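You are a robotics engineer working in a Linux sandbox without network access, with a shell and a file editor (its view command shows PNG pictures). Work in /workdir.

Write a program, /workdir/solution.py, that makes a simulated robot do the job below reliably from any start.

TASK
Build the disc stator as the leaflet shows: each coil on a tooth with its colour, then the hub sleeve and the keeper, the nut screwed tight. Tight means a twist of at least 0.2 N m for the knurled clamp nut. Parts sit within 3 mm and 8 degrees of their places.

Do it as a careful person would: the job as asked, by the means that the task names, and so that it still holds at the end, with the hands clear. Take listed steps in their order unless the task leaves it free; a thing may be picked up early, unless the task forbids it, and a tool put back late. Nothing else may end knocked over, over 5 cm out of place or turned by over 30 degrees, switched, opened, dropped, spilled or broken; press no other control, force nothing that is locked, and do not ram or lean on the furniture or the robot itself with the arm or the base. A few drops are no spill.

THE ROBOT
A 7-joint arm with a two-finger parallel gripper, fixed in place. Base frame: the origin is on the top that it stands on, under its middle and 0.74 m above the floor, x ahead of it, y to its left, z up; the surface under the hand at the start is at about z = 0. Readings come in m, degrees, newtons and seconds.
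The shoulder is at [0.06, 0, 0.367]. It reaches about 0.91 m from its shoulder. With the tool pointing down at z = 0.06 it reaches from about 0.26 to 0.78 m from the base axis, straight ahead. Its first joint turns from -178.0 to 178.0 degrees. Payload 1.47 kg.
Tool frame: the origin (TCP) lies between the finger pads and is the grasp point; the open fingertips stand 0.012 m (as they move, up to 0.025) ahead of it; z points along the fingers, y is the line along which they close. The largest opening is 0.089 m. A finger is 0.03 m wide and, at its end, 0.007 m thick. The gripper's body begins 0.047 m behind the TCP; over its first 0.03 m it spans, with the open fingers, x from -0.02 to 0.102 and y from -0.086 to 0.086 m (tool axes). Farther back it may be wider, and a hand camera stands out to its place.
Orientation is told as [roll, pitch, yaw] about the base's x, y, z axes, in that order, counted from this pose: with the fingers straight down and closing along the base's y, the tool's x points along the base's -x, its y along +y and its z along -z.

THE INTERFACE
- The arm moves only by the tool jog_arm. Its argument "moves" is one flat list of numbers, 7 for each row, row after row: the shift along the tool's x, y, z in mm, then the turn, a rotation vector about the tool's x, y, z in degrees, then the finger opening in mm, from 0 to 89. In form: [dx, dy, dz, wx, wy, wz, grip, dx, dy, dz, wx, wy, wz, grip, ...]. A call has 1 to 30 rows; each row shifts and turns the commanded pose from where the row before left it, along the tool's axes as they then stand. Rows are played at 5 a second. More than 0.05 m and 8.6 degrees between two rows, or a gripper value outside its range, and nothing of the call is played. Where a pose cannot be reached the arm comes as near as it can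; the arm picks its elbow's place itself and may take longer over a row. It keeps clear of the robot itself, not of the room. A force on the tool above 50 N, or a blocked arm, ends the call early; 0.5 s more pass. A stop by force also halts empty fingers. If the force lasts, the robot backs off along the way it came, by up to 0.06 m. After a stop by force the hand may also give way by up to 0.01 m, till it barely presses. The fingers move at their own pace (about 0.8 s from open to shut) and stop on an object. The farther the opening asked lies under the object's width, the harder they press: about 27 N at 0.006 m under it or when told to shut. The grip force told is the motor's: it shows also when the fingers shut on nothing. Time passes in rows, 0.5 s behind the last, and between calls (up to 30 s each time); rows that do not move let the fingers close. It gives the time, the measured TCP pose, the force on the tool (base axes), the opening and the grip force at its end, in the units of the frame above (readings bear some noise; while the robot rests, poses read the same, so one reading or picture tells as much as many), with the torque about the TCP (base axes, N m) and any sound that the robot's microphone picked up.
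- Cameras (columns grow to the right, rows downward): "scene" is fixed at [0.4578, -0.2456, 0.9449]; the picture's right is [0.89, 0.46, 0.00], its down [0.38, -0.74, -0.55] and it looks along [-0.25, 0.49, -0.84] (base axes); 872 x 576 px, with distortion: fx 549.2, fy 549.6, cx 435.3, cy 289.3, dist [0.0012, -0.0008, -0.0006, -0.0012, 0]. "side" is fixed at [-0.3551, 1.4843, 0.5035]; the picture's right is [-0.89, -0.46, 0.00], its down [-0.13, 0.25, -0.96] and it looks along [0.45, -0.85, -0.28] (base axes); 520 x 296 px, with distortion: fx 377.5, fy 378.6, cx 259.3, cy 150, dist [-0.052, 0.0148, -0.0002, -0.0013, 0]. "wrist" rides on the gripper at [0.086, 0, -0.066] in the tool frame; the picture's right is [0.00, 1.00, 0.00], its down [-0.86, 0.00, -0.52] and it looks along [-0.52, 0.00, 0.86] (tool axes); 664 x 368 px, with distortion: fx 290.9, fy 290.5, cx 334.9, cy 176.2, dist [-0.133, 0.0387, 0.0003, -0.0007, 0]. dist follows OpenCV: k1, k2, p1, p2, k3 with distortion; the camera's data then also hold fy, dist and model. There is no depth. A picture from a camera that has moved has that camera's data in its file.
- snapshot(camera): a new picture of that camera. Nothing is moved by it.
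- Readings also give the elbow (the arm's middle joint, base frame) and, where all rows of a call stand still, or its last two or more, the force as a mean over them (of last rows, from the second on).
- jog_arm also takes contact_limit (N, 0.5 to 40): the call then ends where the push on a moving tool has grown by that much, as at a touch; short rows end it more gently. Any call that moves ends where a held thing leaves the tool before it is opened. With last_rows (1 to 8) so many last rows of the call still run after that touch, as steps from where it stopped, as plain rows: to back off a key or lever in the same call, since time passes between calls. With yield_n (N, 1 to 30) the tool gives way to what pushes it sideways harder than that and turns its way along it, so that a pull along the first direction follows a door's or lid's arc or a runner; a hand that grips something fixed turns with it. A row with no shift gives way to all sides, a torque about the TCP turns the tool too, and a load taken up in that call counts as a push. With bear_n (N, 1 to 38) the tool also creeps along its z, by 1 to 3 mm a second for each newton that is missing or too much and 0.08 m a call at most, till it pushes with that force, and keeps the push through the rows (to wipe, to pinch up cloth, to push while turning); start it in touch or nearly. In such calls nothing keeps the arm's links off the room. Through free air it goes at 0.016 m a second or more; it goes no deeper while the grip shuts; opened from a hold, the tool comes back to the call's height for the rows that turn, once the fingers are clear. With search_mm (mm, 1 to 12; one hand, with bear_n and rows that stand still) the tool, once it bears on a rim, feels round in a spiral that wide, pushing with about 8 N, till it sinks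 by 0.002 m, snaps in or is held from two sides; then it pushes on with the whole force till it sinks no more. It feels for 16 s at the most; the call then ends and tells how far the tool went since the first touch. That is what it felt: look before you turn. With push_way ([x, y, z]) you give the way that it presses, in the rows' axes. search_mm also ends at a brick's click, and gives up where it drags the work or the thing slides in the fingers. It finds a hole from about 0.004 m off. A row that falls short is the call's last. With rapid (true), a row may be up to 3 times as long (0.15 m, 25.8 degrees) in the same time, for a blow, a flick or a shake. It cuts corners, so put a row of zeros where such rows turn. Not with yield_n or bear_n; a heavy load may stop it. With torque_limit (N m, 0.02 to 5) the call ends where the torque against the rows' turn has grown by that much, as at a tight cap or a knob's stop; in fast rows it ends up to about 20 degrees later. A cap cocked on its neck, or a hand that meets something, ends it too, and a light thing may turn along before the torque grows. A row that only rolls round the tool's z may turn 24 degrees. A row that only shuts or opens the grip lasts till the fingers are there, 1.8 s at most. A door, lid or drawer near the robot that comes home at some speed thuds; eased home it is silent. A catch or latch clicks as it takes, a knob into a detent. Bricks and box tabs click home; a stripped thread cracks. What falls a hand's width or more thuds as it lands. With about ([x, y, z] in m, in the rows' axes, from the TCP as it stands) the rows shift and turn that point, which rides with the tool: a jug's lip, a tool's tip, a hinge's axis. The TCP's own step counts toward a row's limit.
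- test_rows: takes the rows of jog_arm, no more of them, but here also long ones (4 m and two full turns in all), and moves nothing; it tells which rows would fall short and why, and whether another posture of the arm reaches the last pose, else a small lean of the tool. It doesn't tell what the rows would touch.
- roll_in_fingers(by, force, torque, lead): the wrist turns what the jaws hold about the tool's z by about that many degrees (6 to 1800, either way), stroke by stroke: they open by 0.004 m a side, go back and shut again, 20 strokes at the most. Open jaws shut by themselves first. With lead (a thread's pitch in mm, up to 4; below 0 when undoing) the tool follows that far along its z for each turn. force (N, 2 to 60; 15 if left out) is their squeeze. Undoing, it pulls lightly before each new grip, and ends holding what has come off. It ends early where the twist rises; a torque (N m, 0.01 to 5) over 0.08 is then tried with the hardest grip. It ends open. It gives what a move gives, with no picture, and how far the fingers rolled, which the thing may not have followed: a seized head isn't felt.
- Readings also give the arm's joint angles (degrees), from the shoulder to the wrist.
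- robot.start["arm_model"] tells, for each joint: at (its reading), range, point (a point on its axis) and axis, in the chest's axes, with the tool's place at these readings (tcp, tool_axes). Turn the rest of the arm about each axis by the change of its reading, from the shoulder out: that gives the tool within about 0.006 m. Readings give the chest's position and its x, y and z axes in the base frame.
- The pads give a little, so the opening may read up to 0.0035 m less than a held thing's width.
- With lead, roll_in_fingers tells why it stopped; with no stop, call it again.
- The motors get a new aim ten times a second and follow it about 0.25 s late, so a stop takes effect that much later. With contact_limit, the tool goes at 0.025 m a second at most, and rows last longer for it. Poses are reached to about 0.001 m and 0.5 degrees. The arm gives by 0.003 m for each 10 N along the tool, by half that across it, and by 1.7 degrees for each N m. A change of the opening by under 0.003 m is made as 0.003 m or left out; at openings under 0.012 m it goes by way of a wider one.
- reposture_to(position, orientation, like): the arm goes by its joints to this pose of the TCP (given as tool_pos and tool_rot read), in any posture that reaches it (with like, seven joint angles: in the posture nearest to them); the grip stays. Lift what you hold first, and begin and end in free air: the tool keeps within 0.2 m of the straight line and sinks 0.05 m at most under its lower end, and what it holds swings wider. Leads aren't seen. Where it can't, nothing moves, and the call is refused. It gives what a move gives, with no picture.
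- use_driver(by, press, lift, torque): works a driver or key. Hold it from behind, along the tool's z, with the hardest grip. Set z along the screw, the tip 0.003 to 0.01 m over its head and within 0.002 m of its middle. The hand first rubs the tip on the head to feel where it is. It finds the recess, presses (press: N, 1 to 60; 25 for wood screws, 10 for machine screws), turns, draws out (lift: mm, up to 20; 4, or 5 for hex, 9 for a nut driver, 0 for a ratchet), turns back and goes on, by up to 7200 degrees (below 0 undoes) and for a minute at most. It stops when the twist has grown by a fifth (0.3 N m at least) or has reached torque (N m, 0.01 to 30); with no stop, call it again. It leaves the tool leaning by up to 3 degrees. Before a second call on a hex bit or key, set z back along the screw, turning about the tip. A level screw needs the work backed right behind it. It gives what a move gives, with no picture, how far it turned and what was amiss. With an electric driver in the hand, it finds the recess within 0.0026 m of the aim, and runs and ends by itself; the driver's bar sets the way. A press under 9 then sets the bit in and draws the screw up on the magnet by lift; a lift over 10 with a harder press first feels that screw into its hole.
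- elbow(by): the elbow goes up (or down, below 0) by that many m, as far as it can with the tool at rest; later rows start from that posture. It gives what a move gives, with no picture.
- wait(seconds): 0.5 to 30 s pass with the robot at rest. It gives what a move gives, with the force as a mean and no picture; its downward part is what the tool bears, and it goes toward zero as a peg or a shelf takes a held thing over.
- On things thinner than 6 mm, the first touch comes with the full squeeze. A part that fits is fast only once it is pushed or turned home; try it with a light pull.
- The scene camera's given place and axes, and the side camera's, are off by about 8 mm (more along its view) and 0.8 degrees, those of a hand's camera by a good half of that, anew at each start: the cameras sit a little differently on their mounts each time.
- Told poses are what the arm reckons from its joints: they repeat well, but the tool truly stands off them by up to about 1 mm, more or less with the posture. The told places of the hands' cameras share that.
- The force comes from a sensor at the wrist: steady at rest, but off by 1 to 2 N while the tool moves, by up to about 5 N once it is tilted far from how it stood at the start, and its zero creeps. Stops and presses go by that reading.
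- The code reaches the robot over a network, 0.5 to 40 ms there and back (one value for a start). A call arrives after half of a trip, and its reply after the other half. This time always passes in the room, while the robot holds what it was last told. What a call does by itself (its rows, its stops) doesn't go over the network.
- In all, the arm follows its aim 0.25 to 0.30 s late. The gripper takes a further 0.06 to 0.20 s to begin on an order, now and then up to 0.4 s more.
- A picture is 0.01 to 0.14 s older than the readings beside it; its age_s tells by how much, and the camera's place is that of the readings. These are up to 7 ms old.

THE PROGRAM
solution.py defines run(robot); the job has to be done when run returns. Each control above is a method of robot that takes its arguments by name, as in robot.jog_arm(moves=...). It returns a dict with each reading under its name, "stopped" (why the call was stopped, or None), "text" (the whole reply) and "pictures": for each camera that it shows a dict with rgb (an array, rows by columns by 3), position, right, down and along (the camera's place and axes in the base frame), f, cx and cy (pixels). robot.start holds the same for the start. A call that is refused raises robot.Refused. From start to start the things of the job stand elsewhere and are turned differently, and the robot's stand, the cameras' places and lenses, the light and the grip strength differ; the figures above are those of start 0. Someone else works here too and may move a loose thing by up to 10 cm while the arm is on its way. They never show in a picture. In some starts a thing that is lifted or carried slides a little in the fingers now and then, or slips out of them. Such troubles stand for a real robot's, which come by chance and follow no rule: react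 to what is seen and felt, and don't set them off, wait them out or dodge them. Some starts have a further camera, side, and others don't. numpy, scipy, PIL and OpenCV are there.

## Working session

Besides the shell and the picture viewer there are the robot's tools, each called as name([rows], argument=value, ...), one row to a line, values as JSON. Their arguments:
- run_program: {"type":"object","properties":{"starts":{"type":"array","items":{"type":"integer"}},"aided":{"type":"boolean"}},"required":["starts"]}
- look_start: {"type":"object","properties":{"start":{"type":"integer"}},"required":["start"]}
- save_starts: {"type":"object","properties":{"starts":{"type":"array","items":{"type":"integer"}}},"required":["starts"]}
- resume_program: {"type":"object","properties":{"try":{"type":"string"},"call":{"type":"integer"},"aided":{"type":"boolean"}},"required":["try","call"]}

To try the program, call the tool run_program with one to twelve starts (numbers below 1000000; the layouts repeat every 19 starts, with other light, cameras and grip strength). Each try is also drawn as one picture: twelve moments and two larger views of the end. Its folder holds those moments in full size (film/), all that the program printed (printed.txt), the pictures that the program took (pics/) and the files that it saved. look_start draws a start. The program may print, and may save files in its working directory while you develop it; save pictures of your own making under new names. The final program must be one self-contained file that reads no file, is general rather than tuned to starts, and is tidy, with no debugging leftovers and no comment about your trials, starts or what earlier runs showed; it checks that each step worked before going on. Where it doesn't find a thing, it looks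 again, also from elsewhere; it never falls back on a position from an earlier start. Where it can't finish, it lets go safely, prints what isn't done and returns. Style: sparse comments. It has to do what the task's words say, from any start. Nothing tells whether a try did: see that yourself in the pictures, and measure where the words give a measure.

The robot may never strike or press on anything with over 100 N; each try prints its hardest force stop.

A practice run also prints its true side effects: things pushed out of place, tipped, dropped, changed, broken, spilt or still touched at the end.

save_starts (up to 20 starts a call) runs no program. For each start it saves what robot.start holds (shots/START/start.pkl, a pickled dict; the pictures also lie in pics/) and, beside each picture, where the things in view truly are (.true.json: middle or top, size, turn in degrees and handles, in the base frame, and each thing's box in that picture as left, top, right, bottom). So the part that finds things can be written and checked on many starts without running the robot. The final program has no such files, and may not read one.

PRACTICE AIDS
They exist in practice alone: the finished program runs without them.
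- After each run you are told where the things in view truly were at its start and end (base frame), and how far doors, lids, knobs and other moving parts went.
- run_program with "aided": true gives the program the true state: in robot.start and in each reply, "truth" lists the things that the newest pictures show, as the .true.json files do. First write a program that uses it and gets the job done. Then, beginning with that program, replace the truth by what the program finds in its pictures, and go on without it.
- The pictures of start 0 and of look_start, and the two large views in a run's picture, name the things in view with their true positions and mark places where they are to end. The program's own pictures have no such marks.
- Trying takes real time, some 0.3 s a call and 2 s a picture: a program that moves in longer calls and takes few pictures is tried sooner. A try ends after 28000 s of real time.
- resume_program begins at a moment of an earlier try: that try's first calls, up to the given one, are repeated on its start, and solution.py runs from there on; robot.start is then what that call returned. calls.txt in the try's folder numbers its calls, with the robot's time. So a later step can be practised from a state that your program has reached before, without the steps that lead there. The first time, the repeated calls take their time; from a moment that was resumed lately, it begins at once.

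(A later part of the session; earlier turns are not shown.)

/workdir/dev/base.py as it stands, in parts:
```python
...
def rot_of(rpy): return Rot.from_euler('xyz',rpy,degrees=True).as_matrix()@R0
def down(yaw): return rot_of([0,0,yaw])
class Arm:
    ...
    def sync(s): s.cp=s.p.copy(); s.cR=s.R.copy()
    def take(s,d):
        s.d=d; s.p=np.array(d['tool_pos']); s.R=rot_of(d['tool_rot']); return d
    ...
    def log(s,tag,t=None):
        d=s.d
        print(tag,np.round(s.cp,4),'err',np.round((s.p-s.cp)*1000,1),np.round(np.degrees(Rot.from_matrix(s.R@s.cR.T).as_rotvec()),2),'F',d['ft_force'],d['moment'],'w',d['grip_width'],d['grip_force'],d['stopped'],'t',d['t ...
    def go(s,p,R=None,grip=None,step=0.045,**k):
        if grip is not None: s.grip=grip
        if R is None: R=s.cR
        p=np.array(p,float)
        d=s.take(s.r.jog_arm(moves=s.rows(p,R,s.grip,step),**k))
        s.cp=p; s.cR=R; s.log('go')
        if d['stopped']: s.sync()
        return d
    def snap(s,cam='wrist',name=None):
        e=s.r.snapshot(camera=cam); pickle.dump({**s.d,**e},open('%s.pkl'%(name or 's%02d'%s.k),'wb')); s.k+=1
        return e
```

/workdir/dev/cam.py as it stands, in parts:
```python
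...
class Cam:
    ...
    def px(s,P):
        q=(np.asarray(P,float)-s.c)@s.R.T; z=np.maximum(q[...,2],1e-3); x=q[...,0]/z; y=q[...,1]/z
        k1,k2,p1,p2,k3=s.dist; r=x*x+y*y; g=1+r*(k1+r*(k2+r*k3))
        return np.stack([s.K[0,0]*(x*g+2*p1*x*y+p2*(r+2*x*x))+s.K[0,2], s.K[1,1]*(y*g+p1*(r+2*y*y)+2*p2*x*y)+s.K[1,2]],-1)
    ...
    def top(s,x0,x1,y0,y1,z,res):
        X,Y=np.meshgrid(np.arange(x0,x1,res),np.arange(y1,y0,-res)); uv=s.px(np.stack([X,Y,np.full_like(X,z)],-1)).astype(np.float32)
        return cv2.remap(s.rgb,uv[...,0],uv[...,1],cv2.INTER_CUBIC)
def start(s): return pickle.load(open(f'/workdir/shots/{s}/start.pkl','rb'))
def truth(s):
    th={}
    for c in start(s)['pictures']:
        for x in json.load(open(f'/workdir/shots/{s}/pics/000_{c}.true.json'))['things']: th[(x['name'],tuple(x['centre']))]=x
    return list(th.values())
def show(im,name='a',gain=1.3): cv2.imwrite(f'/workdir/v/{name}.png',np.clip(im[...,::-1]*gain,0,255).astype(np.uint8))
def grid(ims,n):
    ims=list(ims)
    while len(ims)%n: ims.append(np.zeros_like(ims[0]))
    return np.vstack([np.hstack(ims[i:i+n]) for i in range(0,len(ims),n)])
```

View /workdir/v/a.png

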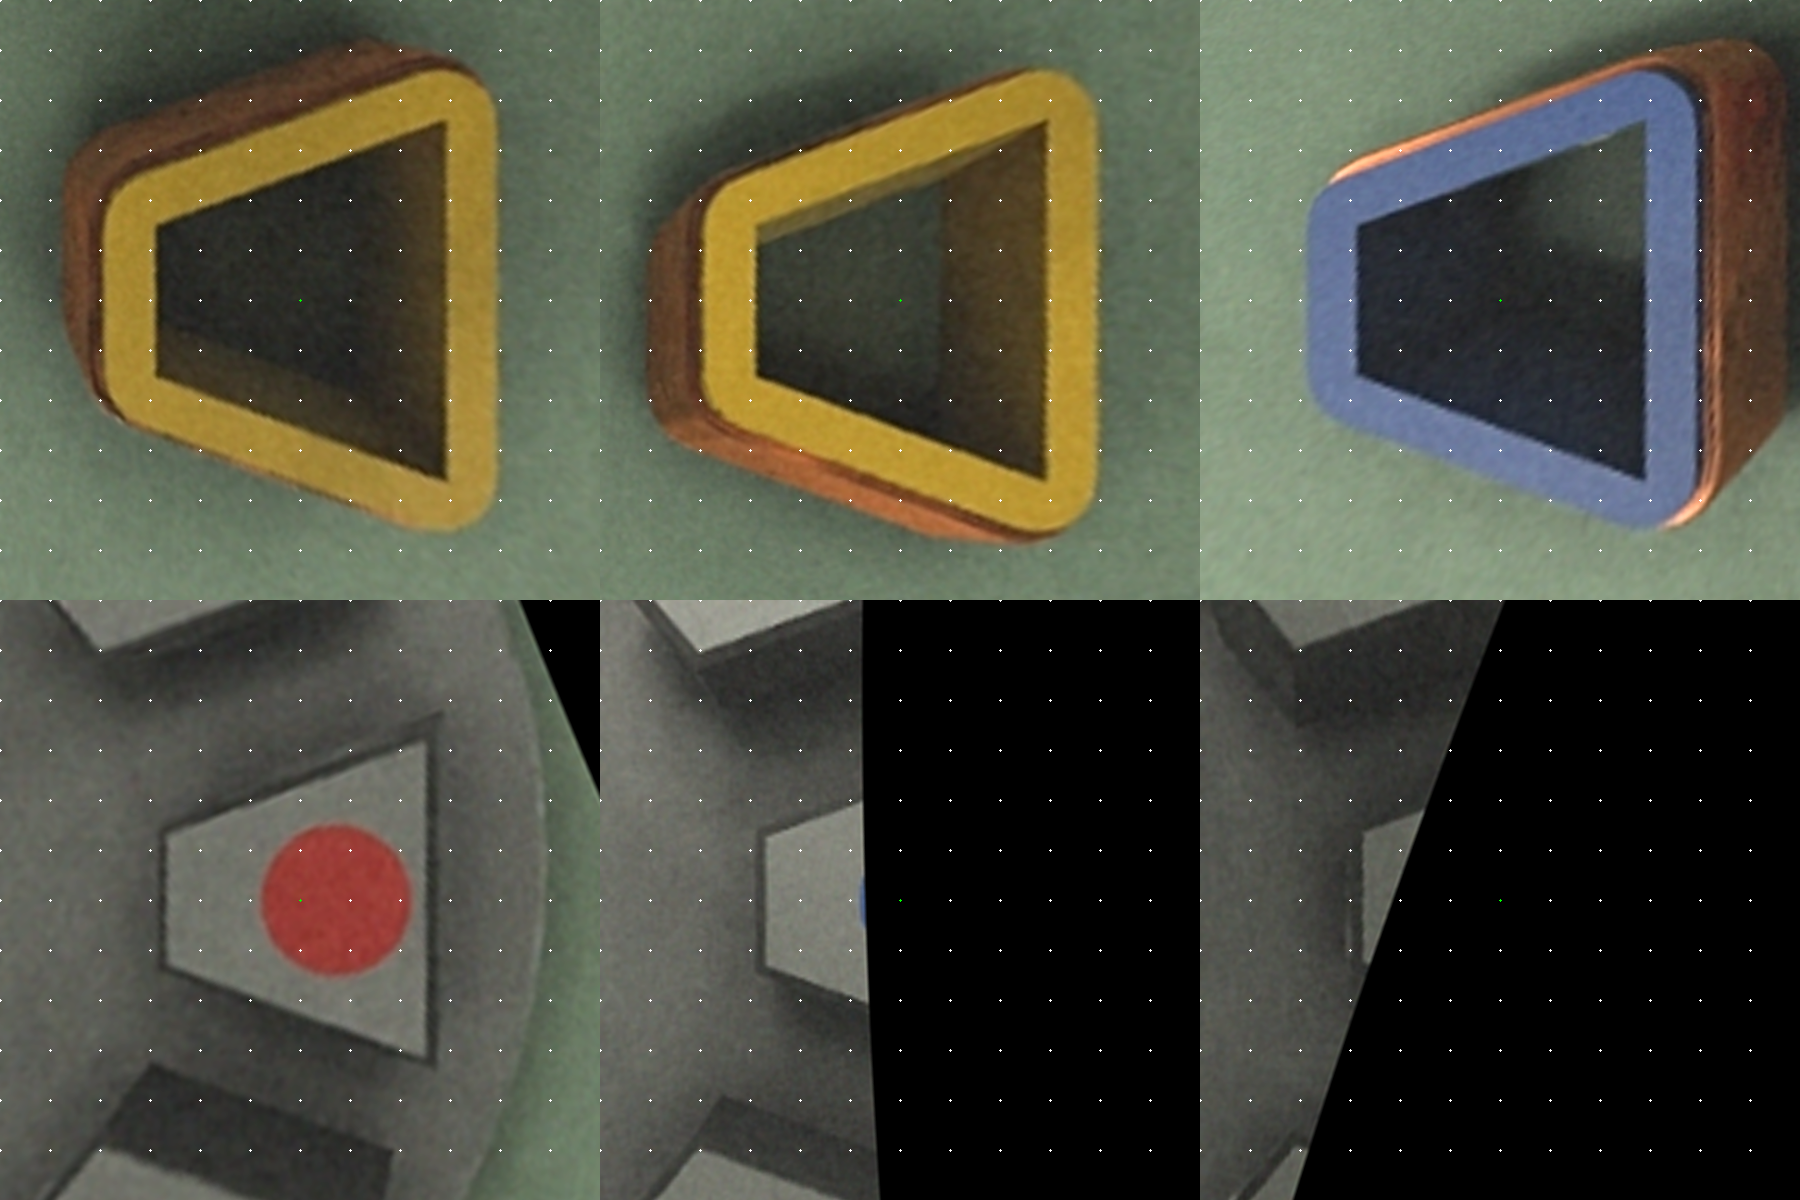

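```bash
cd /workdir; python3 - <<'E'
s=open('dev/base.py').read()
s=s.replace("""print(tag,np.round(s.cp,4),'err',np.round((s.p-s.cp)*1000,1),np.round(np.degrees(Rot.from_matrix(s.R@s.cR.T).as_rotvec()),2),'F',d['ft_force'],d['moment'],'w',d['grip_width'],d['grip_force'],d['stopped'],'t',d['time_s'],d['joint angles'])""",
"""print(tag,d['tool_pos'],d['tool_rot'],'F',d['ft_force'],'w',d['grip_width'],d['grip_force'],(d['stopped'] or '')[:70],'t',d['time_s'])""")
s=s.replace("s.cp=p; s.cR=R; s.log('go')","s.cp=p; s.cR=R\n        if k or d['stopped'] or grip is not None: s.log('go')")
s+='''    def az(s,p): return np.degrees(np.arctan2(p[1],p[0]-0.06))
    def goyaw(s,p,yaw,grip=None):
        p=np.array(p,float); y0=np.degrees(np.arctan2(s.cR[0,1]*-1,s.cR[1,1])); w=lambda a:(a+180)%360-180
        j0=w(s.az(s.cp)-y0-180); j1=w(s.az(p)-yaw-180); p0=s.cp.copy()
        n=int(abs(j1-j0)//100)+1
        for i in range(1,n+1):
            q=p0+(p-p0)*i/n; s.go(q,down(s.az(q)-180-(j0+(j1-j0)*i/n)),grip)
    def truth(s,name,near):
        T=[t for t in s.d['truth'] if t['name']==name]
        return min(T,key=lambda t:np.linalg.norm(np.array(t['centre'][:2])-near[:2]))
'''
open('dev/base.py','w').write(s)
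E
cat dev/base.py > solution.py; cat >> solution.py <<'E'
def run(robot):
    a=Arm(robot)
    D=a.truth('toothed stator disc',np.zeros(2)); c=np.array(D['centre']); c[2]=0
    Z=np.array([0,0,1.])
    for yaw,off,z in [(0,0.0,0.14),(-90,0.0,0.12),(-180,0.0,0.12),(-180,-0.05,0.2),(-90,0.06,0.17)]:
        R=down(yaw); a.goyaw(c+z*Z-R[:,0]*off+R[:,1]*off*1.5,yaw); a.snap(name='cal%d'%a.k)
    def pick(name,near,h,op,cl,tag,yaw=None):
        t=a.truth(name,np.array(near))
        for i in range(3):
            p=np.array(t['centre']); p[2]=0
            y=yaw if yaw is not None else min([t['yaw']-90,t['yaw']+90],key=lambda y:abs((a.az(p)-y)%360-180))
            a.goyaw(p+0.11*Z,y); a.go(p+0.075*Z,grip=op); a.d=robot.wait(seconds=1.5); a.snap(name=tag+'_pre')
            t=a.truth(name,p)
            if np.linalg.norm(np.array(t['centre'][:2])-p[:2])<0.002: break
        a.go(p+h*Z); a.go(p+h*Z,grip=cl); a.snap(name=tag+'_shut'); a.go(p+0.11*Z); a.snap(name=tag+'_hand'); a.log('lifted')
        return y-t['yaw']
    for name,near,k in [('red coil',(0.39,0.32),0),('blue coil',(0.301,-0.082),2),('yellow coil',(0.398,0.43),1)]:
        dy=pick(name,near,0.031,60,30,name[:3])
        ang=D['yaw']-90+40*k+120; q=c+0.0595*np.array([np.cos(np.radians(ang)),np.sin(np.radians(ang)),0])
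        a.goyaw(q+0.11*Z,ang+dy); a.go(q+0.075*Z); a.snap(name=name[:3]+'_over')
        a.go(q+0.038*Z,step=0.003,contact_limit=5); a.snap(name=name[:3]+'_in'); a.go(a.cp,grip=50); a.go(a.cp+0.06*Z); a.snap(name=name[:3]+'_done')
    for name,near,h,tag in [('hub sleeve',(0.43,0.033),0.033,'sle'),('coil keeper',(0.383,0.561),0.033,'kee'),('knurled clamp nut',(0.287,0.217),0.03,'nut')]:
        pick(name,near,h,50,15,tag,-90)
        a.goyaw(c+0.11*Z,-90); a.snap(name=tag+'_over'); a.go(c+(h+0.062)*Z)
        d=a.go(c+(h+0.008)*Z,step=0.003,contact_limit=4)
        if a.p[2]>h+0.054 and tag!='nut':
            d=a.take(robot.jog_arm(moves=[0,0,0,0,0,0,15]*3,bear_n=8,search_mm=4)); print(d['text']); a.sync()
            a.go(a.cp*[1,1,0]+(h+0.008)*Z,step=0.003,contact_limit=4)
        a.snap(name=tag+'_in')
        if tag=='nut':
            for i in range(3):
                d=a.take(robot.roll_in_fingers(by=1080,force=15,torque=0.3,lead=1.25)); print(d['text']); a.sync(); a.snap(name='roll%d'%i)
                print([t for t in a.d['truth'] if 'nut' in t['name'] or 'disc' in t['name']])
        a.go(a.cp,grip=38); a.go(a.cp+0.06*Z); a.snap(name=tag+'_done')
E
```

```text
(no output)
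```

run_program(starts=[0], aided=true)

```text
start 0: the program ran to its end; ended at 194 s after 127 calls; force stops 0; side effects: none; picture: runs/006_start0/film.png
truly, at the start (base frame, m): toothed stator disc middle [0.246, 0.348, 0.029], turned -87.0 degrees; red coil middle [0.39, 0.32, 0.01], turned 77.0 degrees; yellow coil middle [0.205, 0.095, 0.01], turned -10.0 degrees; blue coil middle [0.349, 0.689, 0.01], turned -115.0 degrees; red coil middle [0.413, -0.057, 0.01], turned 116.0 degrees; yellow coil middle [0.398, 0.43, 0.01], turned -74.0 degrees; blue coil middle [0.301, -0.082, 0.01], turned 164.0 degrees; red coil middle [0.477, 0.669, 0.01], turned 13.0 degrees; yellow coil middle [0.2, 0.56, 0.01], turned 26.0 degrees; blue coil middle [0.089, 0.255, 0.01], turned 131.0 degrees; hub sleeve middle [0.43, 0.033, 0.01], turned -113.0 degrees; coil keeper middle [0.383, 0.561, 0.009], turned -57.0 degrees; knurled clamp nut middle [0.287, 0.217, 0.008], turned 84.0 degrees
truly, at the end (base frame, m): toothed stator disc middle [0.246, 0.348, 0.029], turned -87.0 degrees; red coil middle [0.278, 0.299, 0.022], turned -57.0 degrees; yellow coil middle [0.205, 0.095, 0.01], turned -10.0 degrees; blue coil middle [0.349, 0.689, 0.01], turned -115.0 degrees; red coil middle [0.413, -0.057, 0.01], turned 116.0 degrees; yellow coil middle [0.303, 0.322, 0.044], turned -18.0 degrees; blue coil middle [0.3, 0.371, 0.022], turned 23.0 degrees; red coil middle [0.477, 0.669, 0.01], turned 13.0 degrees; yellow coil middle [0.2, 0.56, 0.01], turned 26.0 degrees; blue coil middle [0.089, 0.255, 0.01], turned 131.0 degrees; hub sleeve middle [0.247, 0.348, 0.022], turned -111.0 degrees; coil keeper middle [0.246, 0.349, 0.056], turned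 -57.0 degrees; knurled clamp nut middle [0.209, 0.398, 0.04], turned 130.0 degrees; leaflet middle [0.578, 0.27, 0.133], turned -90.0 degrees
 0.0954] [0.0, 0.3, -89.7] F [-0.2, -0.5, 1.1] w 0.0275 26.6 stopped in row 2: the force on the tool changed by as much as was aske t 133.0
time_s: 187.9
tool_pos: [0.2473, 0.3491, 0.1062]
tool_rot: [0.0, 0.3, -140.6]
ft_force: [-0.2, 0.2, 1.2]
mean force: [0.18, 0.67, 2.0]
moment: [-0.05, 0.05, -0.01]
grip_width: 0.0
grip_force: 20.9
joint angles: [74.7, 13.5, -11.8, 144.5, 6.9, 22.1, 17.3]
elbow: [0.102, 0.111, 0.6401]
chest position: [0.0, 0.0001, 0.367]
chest axes: [[1.0, 0.0, 0.0], [0.0, 1.0, 0.0], [0.0, 0.0, 1.0]]
fingers rolled: 770.0
strokes: 5
stopped: the grip shut on nothing
[{'name': 'toothed stator disc', 'centre': [0.246, 0.348, 0.029], 'size': [0.17, 0.17, 0.058], 'yaw': -87.0, 'tilt': 0, 'foot_top_z': [0.0, 0.058]}, {'name': 'knurled clamp nut', 'centre': [0.24, 0.36, 0.071], 'size': [0.028, 0.028, 0.016], 'yaw': -37.0, 'tilt': 10, 'foot_top_z': [0.061, 0.082]}]
time_s: 190.0
tool_pos: [0.2473, 0.3492, 0.1062]
tool_rot: [0.0, 0.3, -140.6]
ft_force: [-0.3, 0.6, 1.4]
mean force: [-0.18, 0.29, 1.42]
moment: [-0.09, 0.03, 0.0]
grip_width: 0.0
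grip_force: 20.6
joint angles: [74.7, 13.5, -11.8, 144.5, 6.9, 22.1, 17.3]
elbow: [0.102, 0.111, 0.6401]
chest position: [0.0, 0.0001, 0.367]
chest axes: [[1.0, 0.0, 0.0], [0.0, 1.0, 0.0], [0.0, 0.0, 1.0]]
fingers rolled: 0.0
strokes: 0
stopped: the jaws are shut, and hold nothing
[{'name': 'toothed stator disc', 'centre': [0.246, 0.348, 0.029], 'size': [0.17, 0.17, 0.058], 'yaw': -87.0, 'tilt': 0, 'foot_top_z': [0.0, 0.058]}, {'name': 'knurled clamp nut', 'centre': [0.24, 0.36, 0.071], 'size': [0.028, 0.028, 0.016], 'yaw': -37.0, 'tilt': 10, 'foot_top_z': [0.061, 0.082]}]
time_s: 192.1
tool_pos: [0.2473, 0.3492, 0.1063]
tool_rot: [0.0, 0.3, -140.6]
ft_force: [-0.1, 0.6, 1.7]
mean force: [-0.16, 0.42, 1.58]
moment: [-0.07, 0.04, -0.01]
grip_width: 0.0
grip_force: 20.8
joint angles: [74.7, 13.5, -11.8, 144.5, 6.9, 22.1, 17.3]
elbow: [0.102, 0.111, 0.6401]
chest position: [0.0, 0.0001, 0.367]
chest axes: [[1.0, 0.0, 0.0], [0.0, 1.0, 0.0], [0.0, 0.0, 1.0]]
fingers rolled: 0.0
strokes: 0
stopped: the jaws are shut, and hold nothing
[{'name': 'toothed stator disc', 'centre': [0.246, 0.348, 0.029], 'size': [0.17, 0.17, 0.058], 'yaw': -87.0, 'tilt': 0, 'foot_top_z': [0.0, 0.058]}, {'name': 'knurled clamp nut', 'centre': [0.24, 0.36, 0.072], 'size': [0.028, 0.028, 0.016], 'yaw': -37.0, 'tilt': 10, 'foot_top_z': [0.061, 0.082]}]
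go [0.2474, 0.3493, 0.1051] [0.0, 0.3, -140.6] F [0.1, 0.4, 0.4] w 0.0381 0.0  t 193.5
```

```bash
cd /workdir; cat runs/006_start0/printed.txt | grep -v -E "^(chest|elbow|joint)" | cut -c1-330
```

```text
go [0.3901, 0.3211, 0.0744] [0.0, -0.2, 166.8] F [-0.2, 0.3, 0.3] w 0.06 0.0  t 17.3
go [0.3897, 0.32, 0.0301] [0.0, -0.2, 166.8] F [0.4, 0.0, 0.7] w 0.0419 26.5  t 21.5
lifted [0.3893, 0.321, 0.1088] [0.0, -0.2, 166.8] F [0.0, 0.1, -0.6] w 0.0419 26.8  t 22.5
go [0.2787, 0.2995, 0.042] [0.0, -0.1, 33.1] F [0.6, 0.3, 0.8] w 0.0419 26.7 stopped in row 13: the force on the tool changed by as much as was ask t 34.4
go [0.2776, 0.2988, 0.0421] [0.0, -0.1, 33.1] F [0.1, -0.1, 0.1] w 0.0499 0.0  t 35.4
go [0.3005, -0.0827, 0.0756] [0.4, 0.2, 73.8] F [0.1, 0.1, 0.0] w 0.06 0.0  t 47.6
go [0.3002, -0.0827, 0.0315] [0.0, -0.1, 73.8] F [0.4, 0.0, 1.3] w 0.0419 26.7  t 51.8
lifted [0.2999, -0.083, 0.11] [0.0, -0.1, 73.8] F [-0.1, -0.2, -0.3] w 0.0419 26.3  t 52.8
go [0.3007, 0.371, 0.0641] [-0.2, 0.4, -67.0] F [-0.5, 1.7, 0.6] w 0.0419 27.0 stopped in row 6: the force on the tool changed by as much as was aske t 62.4
go [0.3011, 0.3703, 0.0642] [-0.1, -0.1, -67.0] F [0.3, 0.1, 0.4] w 0.0499 0.2  t 63.4
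go [0.398, 0.4284, 0.0751] [0.4, 0.0, -163.9] F [0.0, 0.3, 0.2] w 0.06 0.0  t 68.9
go [0.3986, 0.4294, 0.0313] [0.3, 0.1, -163.9] F [-0.2, 0.5, 2.0] w 0.0419 27.0  t 74.5
lifted [0.3978, 0.4289, 0.1094] [0.4, 0.0, -163.9] F [0.1, -0.1, -0.6] w 0.0419 26.9  t 75.6
go [0.3027, 0.33, 0.0669] [0.4, -0.3, -107.2] F [0.1, 0.1, 0.3] w 0.0419 26.8 stopped in row 5: the force on the tool changed by as much as was aske t 80.1
go [0.3027, 0.3301, 0.0669] [0.4, -0.3, -107.2] F [0.1, 0.2, -0.2] w 0.0499 0.1  t 81.3
go [0.4311, 0.0332, 0.0754] [0.1, -0.1, -89.7] F [0.6, 0.2, 0.1] w 0.0499 0.1  t 86.1
go [0.4309, 0.0335, 0.033] [0.1, -0.1, -89.7] F [0.4, -0.4, 1.5] w 0.028 27.4  t 90.1
lifted [0.4315, 0.0329, 0.1096] [0.0, -0.1, -89.7] F [0.3, 0.2, -0.2] w 0.028 26.8  t 91.9
go [0.2466, 0.348, 0.0493] [-0.1, 0.2, -89.8] F [-0.2, 2.0, -0.3] w 0.028 26.5 stopped in row 17: the force on the tool changed by as much as was ask t 99.0
go [0.2473, 0.3472, 0.0501] [-0.1, 0.2, -89.8] F [0.4, 0.1, 0.4] w 0.0376 0.1  t 100.2
go [0.3842, 0.5604, 0.076] [-0.1, -0.1, -89.9] F [-0.1, 0.5, -0.3] w 0.0496 0.0  t 104.5
go [0.3834, 0.5607, 0.0343] [-0.2, 0.0, -89.9] F [0.6, 0.6, 2.2] w 0.0333 27.2  t 109.4
lifted [0.3833, 0.5601, 0.1099] [-0.2, -0.1, -89.9] F [0.3, 0.2, 0.1] w 0.0333 26.7  t 110.6
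go [0.2464, 0.3476, 0.0896] [-0.1, -0.1, -89.8] F [0.3, -0.1, 0.4] w 0.0333 27.1 stopped in row 4: the force on the tool changed by as much as was aske t 114.5
time_s: 118.8
tool_pos: [0.2449, 0.3487, 0.084]
tool_rot: [3.6, -0.7, -89.7]
ft_force: [-0.4, 0.2, 1.2]
mean force: [-1.24, 0.39, 6.05]
moment: [-0.04, -0.05, -0.01]
grip_width: 0.0336
grip_force: 26.4
the tool went since the first touch: [-0.0017, 0.0001, -0.0052]
stopped in row 3: it sank and bears again, or is held from two sides; the commanded pose is now the measured one
go [0.2448, 0.3494, 0.0832] [3.5, -0.7, -89.7] F [0.1, 0.2, -0.3] w 0.0336 27.0 stopped in row 2: the force on the tool changed by as much as was aske t 119.8
go [0.2448, 0.3494, 0.0832] [3.5, -0.7, -89.7] F [0.2, 0.6, 0.0] w 0.0376 0.1  t 121.0
go [0.287, 0.2158, 0.0749] [-0.2, 0.1, -89.7] F [0.2, 0.1, 0.5] w 0.0496 0.0  t 124.7
go [0.2874, 0.2158, 0.0298] [-0.2, 0.0, -89.8] F [-0.2, -0.2, 0.2] w 0.0275 27.0  t 128.9
lifted [0.2866, 0.216, 0.1105] [-0.2, 0.1, -89.7] F [-0.1, 0.4, -0.6] w 0.0275 27.2  t 129.9
go [0.2465, 0.3482, 0.0954] [0.0, 0.3, -89.7] F [-0.2, -0.5, 1.1] w 0.0275 26.6 stopped in row 2: the force on the tool changed by as much as was aske t 133.0
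time_s: 187.9
tool_pos: [0.2473, 0.3491, 0.1062]
tool_rot: [0.0, 0.3, -140.6]
ft_force: [-0.2, 0.2, 1.2]
mean force: [0.18, 0.67, 2.0]
moment: [-0.05, 0.05, -0.01]
grip_width: 0.0
grip_force: 20.9
fingers rolled: 770.0
strokes: 5
stopped: the grip shut on nothing
[{'name': 'toothed stator disc', 'centre': [0.246, 0.348, 0.029], 'size': [0.17, 0.17, 0.058], 'yaw': -87.0, 'tilt': 0, 'foot_top_z': [0.0, 0.058]}, {'name': 'knurled clamp nut', 'centre': [0.24, 0.36, 0.071], 'size': [0.028, 0.028, 0.016], 'yaw': -37.0, 'tilt': 10, 'foot_top_z': [0.061, 0.082]}]
time_s: 190.0
tool_pos: [0.2473, 0.3492, 0.1062]
tool_rot: [0.0, 0.3, -140.6]
ft_force: [-0.3, 0.6, 1.4]
mean force: [-0.18, 0.29, 1.42]
moment: [-0.09, 0.03, 0.0]
grip_width: 0.0
grip_force: 20.6
fingers rolled: 0.0
strokes: 0
stopped: the jaws are shut, and hold nothing
[{'name': 'toothed stator disc', 'centre': [0.246, 0.348, 0.029], 'size': [0.17, 0.17, 0.058], 'yaw': -87.0, 'tilt': 0, 'foot_top_z': [0.0, 0.058]}, {'name': 'knurled clamp nut', 'centre': [0.24, 0.36, 0.071], 'size': [0.028, 0.028, 0.016], 'yaw': -37.0, 'tilt': 10, 'foot_top_z': [0.061, 0.082]}]
time_s: 192.1
tool_pos: [0.2473, 0.3492, 0.1063]
tool_rot: [0.0, 0.3, -140.6]
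ft_force: [-0.1, 0.6, 1.7]
mean force: [-0.16, 0.42, 1.58]
moment: [-0.07, 0.04, -0.01]
grip_width: 0.0
grip_force: 20.8
fingers rolled: 0.0
strokes: 0
stopped: the jaws are shut, and hold nothing
[{'name': 'toothed stator disc', 'centre': [0.246, 0.348, 0.029], 'size': [0.17, 0.17, 0.058], 'yaw': -87.0, 'tilt': 0, 'foot_top_z': [0.0, 0.058]}, {'name': 'knurled clamp nut', 'centre': [0.24, 0.36, 0.072], 'size': [0.028, 0.028, 0.016], 'yaw': -37.0, 'tilt': 10, 'foot_top_z': [0.061, 0.082]}]
go [0.2474, 0.3493, 0.1051] [0.0, 0.3, -140.6] F [0.1, 0.4, 0.4] w 0.0381 0.0  t 193.5
```

```bash
cd /workdir/dev; cat > sheet.py <<'E'
import sys
from cam import *
run=sys.argv[1]; n=int(sys.argv[2]); ims=[]
for k in sys.argv[3:]:
    d=pickle.load(open(f'../runs/{run}/{k}.pkl','rb'))
    im=list(d['pictures'].values())[0]['rgb'].copy(); cv2.putText(im,k,(5,15),0,0.5,(255,255,255)); ims.append(im)
show(grid(ims,n),gain=1.4)
E
python3 sheet.py 006_start0 3 red_pre red_hand red_over red_in blu_over yel_done sle_pre sle_hand sle_over sle_done kee_pre kee_hand kee_over kee_in nut_pre nut_hand nut_in nut_done
```

```text
(no output)
```

View /workdir/v/a.png

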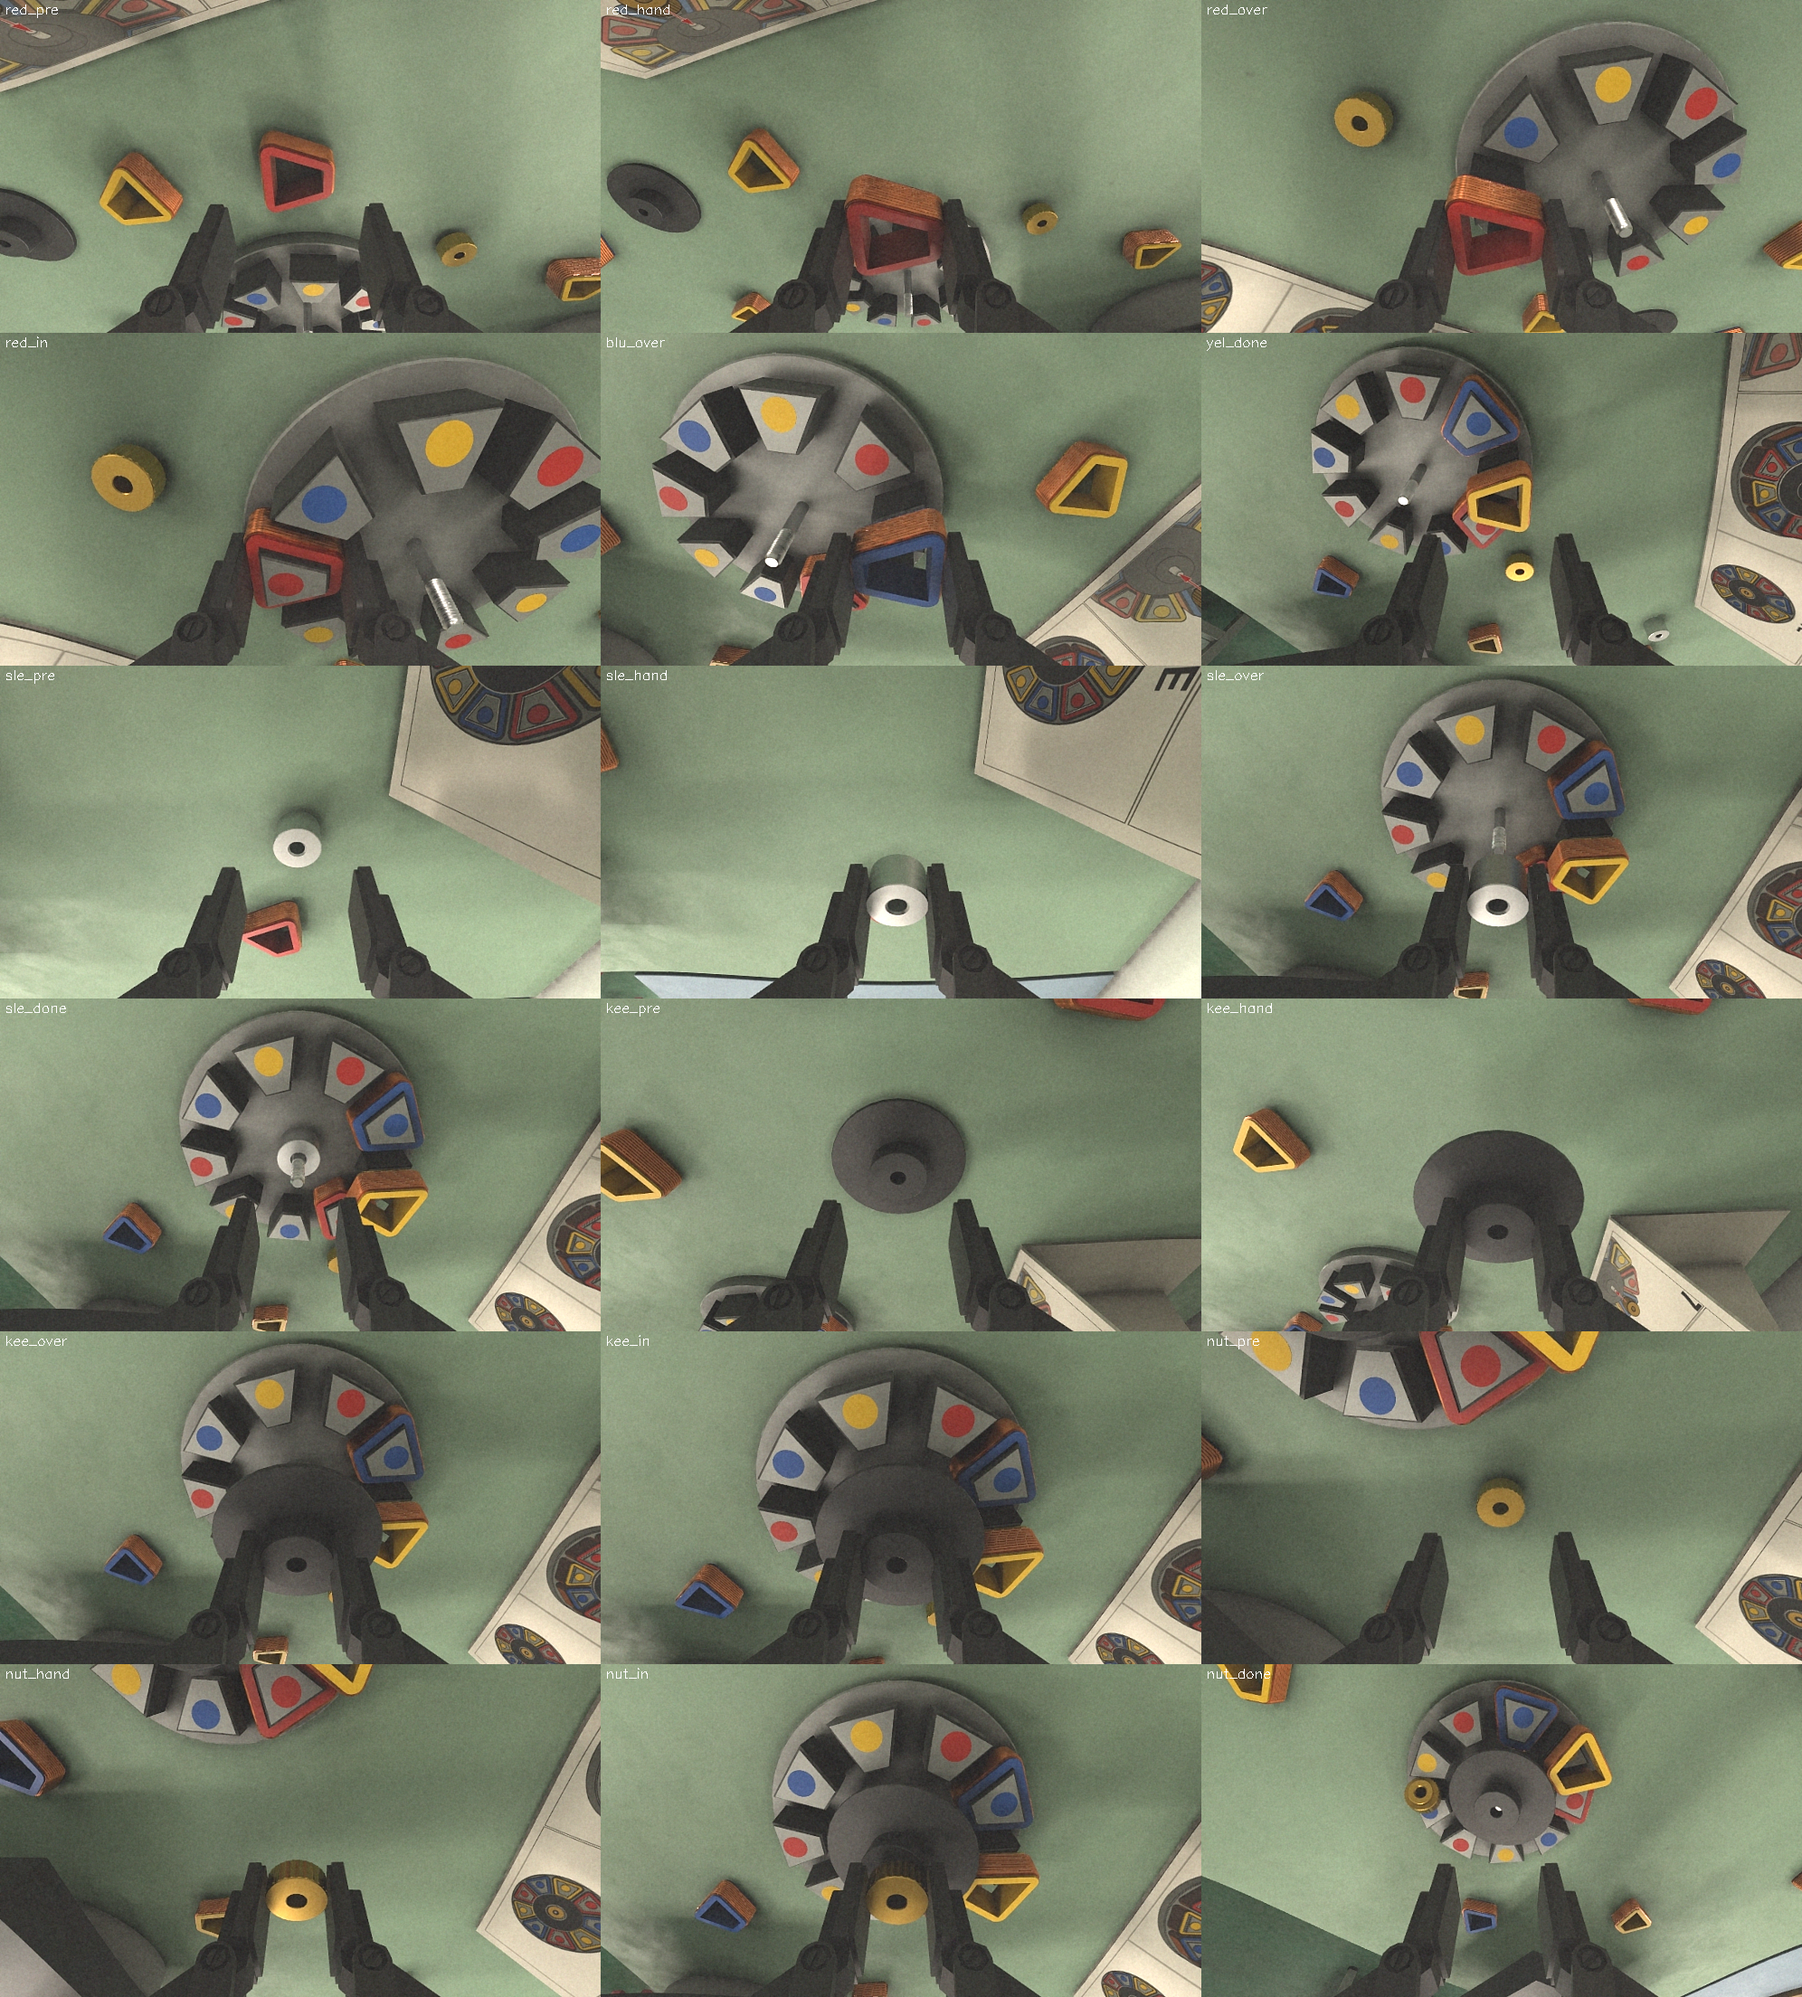

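```bash
cd /workdir; cat dev/base.py > solution.py; cat >> solution.py <<'E'
def run(robot):
    a=Arm(robot)
    cam=robot.start['pictures']['scene']
    def test(p,R,tag):
        rv=np.degrees(Rot.from_matrix(a.cR.T@R).as_rotvec())
        d=robot.test_rows(moves=[float(x) for x in list(a.cR.T@(np.array(p)-a.cp)*1000)+list(rv)+[a.grip]]); print(tag,d['text'][:200])
    a.goyaw([0.3,0.32,0.25],-135)
    a.goyaw([0.33,0.1,0.2],-180,60)
    a.go([0.33,0.1,0.05])
    test([0.15,0.1,0.05],a.cR,'in, camera outward')
    test([0.33,0.1,-0.1],a.cR,'into table')
    a.go([0.33,0.1,0.2]); a.goyaw([0.1,0.36,0.2],-90);a.go([0.1,0.36,0.05])
    test([0.1,0.15,0.05],a.cR,'in y, camera outward')
    a.goyaw([0.1,0.36,0.05],0)
    test([0.1,0.15,0.05],a.cR,'in y, finger side')
    a.go(a.cp,grip=89)
    test([0.1,0.15,0.05],a.cR,'in y, finger side 89')
    a.goyaw([0.1,0.36,0.05],45)
    test([0.1,0.15,0.05],a.cR,'in y, 45')
    a.goyaw([0.1,0.4,0.2],-90)
    p=np.array([0.15,0.55,0.22])
    v=cam['position']-(p+[0,0,0.08]); v/=np.linalg.norm(v); print(v)
    z=np.array([0,0,-1.]); z-=v*(z@v); z/=np.linalg.norm(z)
    a.goyaw(p,-90)
    z=Rot.from_rotvec(np.cross([0,0,-1],z)*0.9).apply([0,0,-1]); x=v-z*(v@z); x/=np.linalg.norm(x)
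    R=np.c_[x,np.cross(z,x),z]
    a.go(p,R); a.snap('scene','g0'); a.go(p,R,56); a.snap('scene','g1'); a.go(p,R@Rot.from_rotvec([0,0,np.pi/2]).as_matrix()); a.snap('scene','g2'); a.log('')
    a.go(p,R,36); a.snap('scene','g3')
    d=a.take(robot.elbow(by=0.2)); print(d['text'])
    d=a.take(robot.reposture_to(position=[0.3,0.3,0.3],orientation=[0,0,-130],like=[50,0,0,130,0,50,0])); print(d['text'])
E
```

```text
(no output)
```

run_program(starts=[7])

```text
start 7: the program ran to its end; ended at 38 s after 28 calls; force stops 0; side effects: none; picture: runs/007_start7/film.png
truly, at the start (base frame, m): toothed stator disc middle [0.234, 0.413, 0.029], turned -112.0 degrees; red coil middle [0.241, 0.614, 0.01], turned -2.0 degrees; yellow coil middle [0.262, 0.11, 0.01], turned 30.0 degrees; blue coil middle [0.17, 0.634, 0.01], turned -2.0 degrees; red coil middle [0.064, 0.266, 0.01], turned 87.0 degrees; yellow coil middle [0.416, 0.518, 0.01], turned -51.0 degrees; blue coil middle [0.283, 0.011, 0.01], turned 101.0 degrees; red coil middle [0.4, 0.74, 0.01], turned 154.0 degrees; yellow coil middle [0.343, 0.606, 0.01], turned -33.0 degrees; blue coil middle [0.434, 0.312, 0.01], turned -148.0 degrees; hub sleeve middle [0.359, 0.2, 0.01], turned -160.0 degrees; coil keeper middle [0.275, 0.756, 0.009], turned -62.0 degrees; knurled clamp nut middle [0.351, 0.143, 0.008], turned 122.0 degrees
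truly, at the end (base frame, m): toothed stator disc middle [0.234, 0.413, 0.029], turned -112.0 degrees; red coil middle [0.241, 0.614, 0.01], turned -2.0 degrees; yellow coil middle [0.262, 0.11, 0.01], turned 30.0 degrees; blue coil middle [0.17, 0.634, 0.01], turned -2.0 degrees; red coil middle [0.064, 0.266, 0.01], turned 87.0 degrees; yellow coil middle [0.416, 0.518, 0.01], turned -51.0 degrees; blue coil middle [0.283, 0.011, 0.01], turned 101.0 degrees; red coil middle [0.4, 0.74, 0.01], turned 154.0 degrees; yellow coil middle [0.343, 0.606, 0.01], turned -33.0 degrees; blue coil middle [0.434, 0.312, 0.01], turned -148.0 degrees; hub sleeve middle [0.359, 0.2, 0.01], turned -160.0 degrees; coil keeper middle [0.275, 0.756, 0.009], turned -62.0 degrees; knurled clamp nut middle [0.351, 0.143, 0.008], turned 122.0 degrees; leaflet middle [0.586, 0.48, 0.133], turned -90.0 degrees
go [0.3295, 0.0997, 0.201] [-0.2, -0.1, 179.9] F [-0.5, 0.0, 0.2] w 0.06 0.1  t 6.0
in, camera outward would fall short: row 1 (row 1: the arm would meet the robot's body; short by 0.01 m and 0.0 degrees; no clear posture reaches the last pose from here; it does with the tool turned by [0.0, 15.0, 0.0]
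into table every row is in reach
in y, camera outward would fall short: row 1 (row 1: the arm would meet the robot's body; short by 0.088 m and 0.0 degrees; no clear posture reaches the last pose from here)
in y, finger side would fall short: row 1 (row 1: the arm would meet the robot's body; short by 0.143 m and 0.0 degrees; no clear posture reaches the last pose from here)
go [0.1002, 0.3598, 0.0508] [0.1, -0.1, -0.1] F [-0.1, 0.0, 0.2] w 0.0887 0.0  t 17.4
in y, finger side 89 would fall short: row 1 (row 1: the arm would meet the robot's body; short by 0.146 m and 0.0 degrees; no clear posture reaches the last pose from here)
in y, 45 would fall short: row 1 (row 1: the arm would meet the robot's body; short by 0.121 m and 0.0 degrees; no clear posture reaches the last pose from here)
[-0.40223313  0.55440291  0.72859174]
go [0.1497, 0.55, 0.2199] [0.2, 37.4, -53.8] F [0.1, 0.0, -0.1] w 0.056 0.0  t 28.6
 [0.1502, 0.5503, 0.2203] [-37.7, 0.1, -144.1] F [-0.3, 0.3, -0.2] w 0.056 0.1  t 31.6
go [0.1507, 0.5507, 0.2204] [0.2, 37.5, -53.8] F [-0.1, 0.2, -0.2] w 0.0359 0.1  t 34.7
time_s: 35.8
tool_pos: [0.1503, 0.5507, 0.2203]
tool_rot: [0.0, 37.5, -53.9]
ft_force: [-0.4, 0.2, -0.2]
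moment: [-0.01, -0.04, -0.02]
grip_width: 0.0359
grip_force: 0.2
joint angles: [32.0, 20.9, 45.2, 125.7, 44.3, 21.5, -93.0]
elbow: [0.158, 0.105, 0.6279]
out of reach, approached as far as the arm can: row 1
chest position: [-0.0001, 0.0001, 0.367]
chest axes: [[1.0, 0.0, 0.0], [0.0, 1.0, 0.0], [0.0, 0.0, 1.0]]
time_s: 38.4
tool_pos: [0.3001, 0.2997, 0.3002]
tool_rot: [-0.1, -0.1, -130.1]
ft_force: [-0.2, 0.0, 0.0]
moment: [0.01, -0.02, 0.0]
grip_width: 0.0359
grip_force: 0.0
joint angles: [49.0, -14.5, 2.1, 136.7, 0.7, 58.0, 0.8]
elbow: [0.0439, -0.0159, 0.664]
chest position: [-0.0001, 0.0001, 0.367]
chest axes: [[1.0, 0.0, 0.0], [0.0, 1.0, 0.0], [0.0, 0.0, 1.0]]
```

```bash
cd /workdir/dev; cat > t6.py <<'E'
from cam import *
from base import rot_of
ims=[]
for k,ax in [('g0',1),('g1',1),('g2',0),('g3',1)]:
    d=pickle.load(open(f'../runs/007_start7/{k}.pkl','rb')); c=Cam(d['pictures']['scene']); R=rot_of(d['tool_rot']); p=np.array(d['tool_pos'])
    res=0.0006; U,W=np.meshgrid(np.arange(-0.15,0.15,res),np.arange(-0.36,0.06,res))
    uv=c.px(p+U[...,None]*R[:,ax]+W[...,None]*R[:,2]).astype(np.float32); im=cv2.remap(c.rgb,uv[...,0],uv[...,1],cv2.INTER_CUBIC)
    for a in np.arange(-0.14,0.15,0.02):
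        for b in np.arange(-0.36,0.06,0.02): cv2.circle(im,(int(round((a+0.15)/res)),int(round((b+0.36)/res))),1,(255,0,0) if abs(a)+abs(b)>1e-4 else (0,255,0),-1)
    ims.append(im)
show(grid(ims,4),gain=1.5)
E
python3 t6.py
```

```text
(no output)
```

View /workdir/v/a.png

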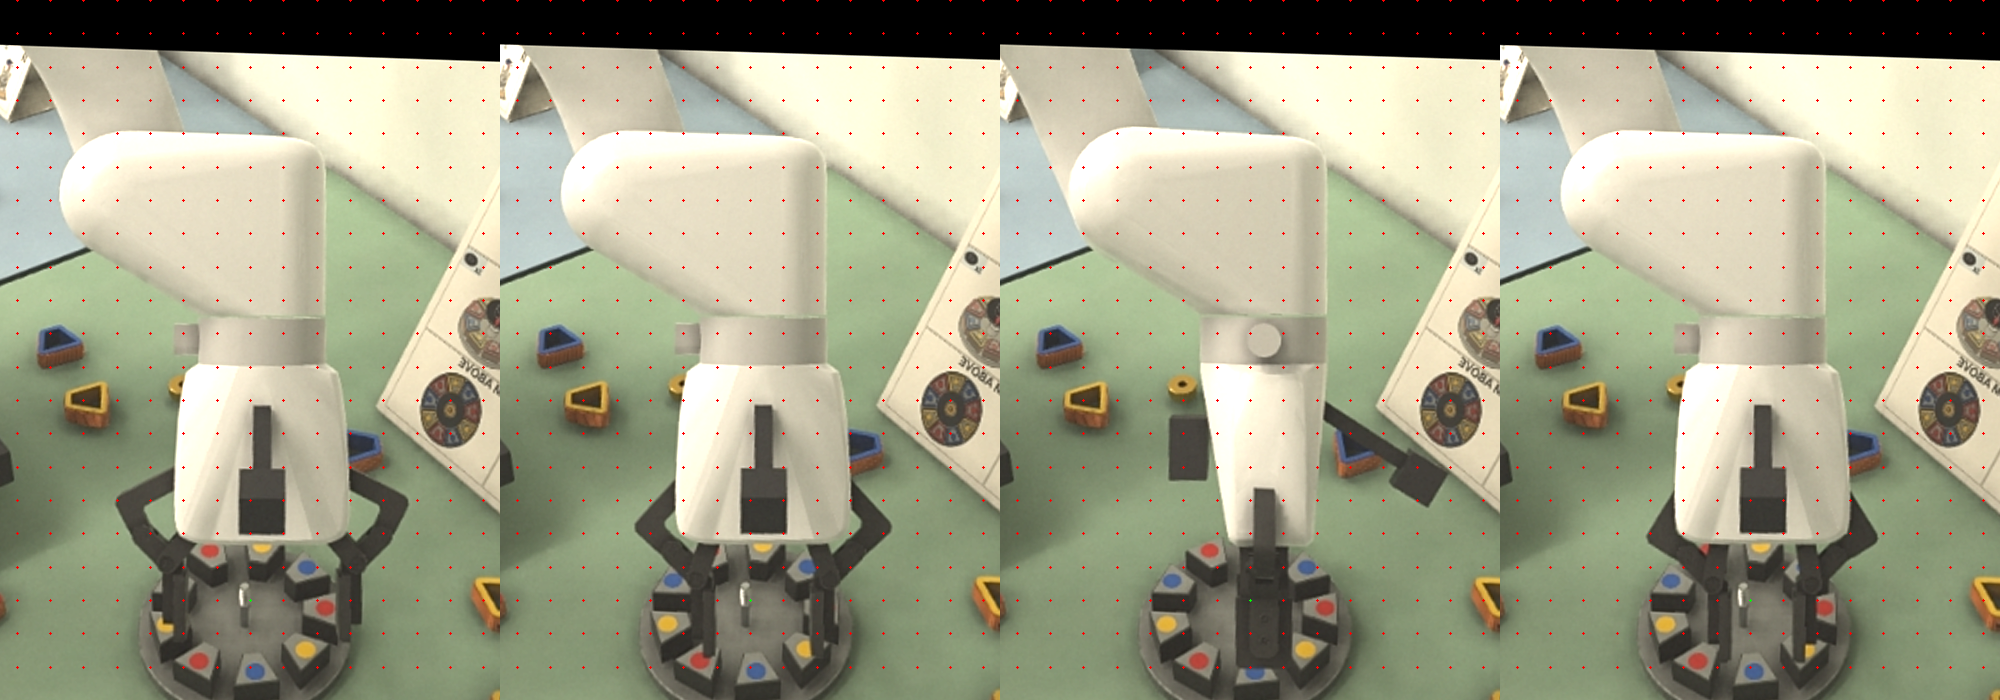

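```bash
cd /workdir/dev; cat > t7.py <<'E'
from cam import *
ims=[]
for s in [14,15,11,10,18,13]:
    c=Cam(start(s)['pictures']['scene']); res=0.0026
    im=c.top(-0.6,1.0,-0.8,0.9,0.0,res).copy(); f=lambda x,y:(int((x+0.6)/res),int((0.9-y)/res))
    cv2.rectangle(im,f(-0.135,0.215),f(0.14,-0.135),(255,0,255),1); cv2.circle(im,f(0.06,0),int(0.716/res),(255,255,0))
    for t in truth(s):
        cv2.circle(im,f(*t['centre'][:2]),2,(255,255,255),-1)
        if t['name']=='leaflet':
            b=cv2.boxPoints(((t['centre'][0],t['centre'][1]),t['size'][:2],t['yaw'])); cv2.polylines(im,[np.array([f(*q) for q in b])],True,(255,0,0))
    cv2.putText(im,str(s),(5,15),0,0.5,(255,255,255)); ims.append(im)
show(grid(ims,3),gain=1.5)
E
python3 t7.py
```

```text
(no output)
```

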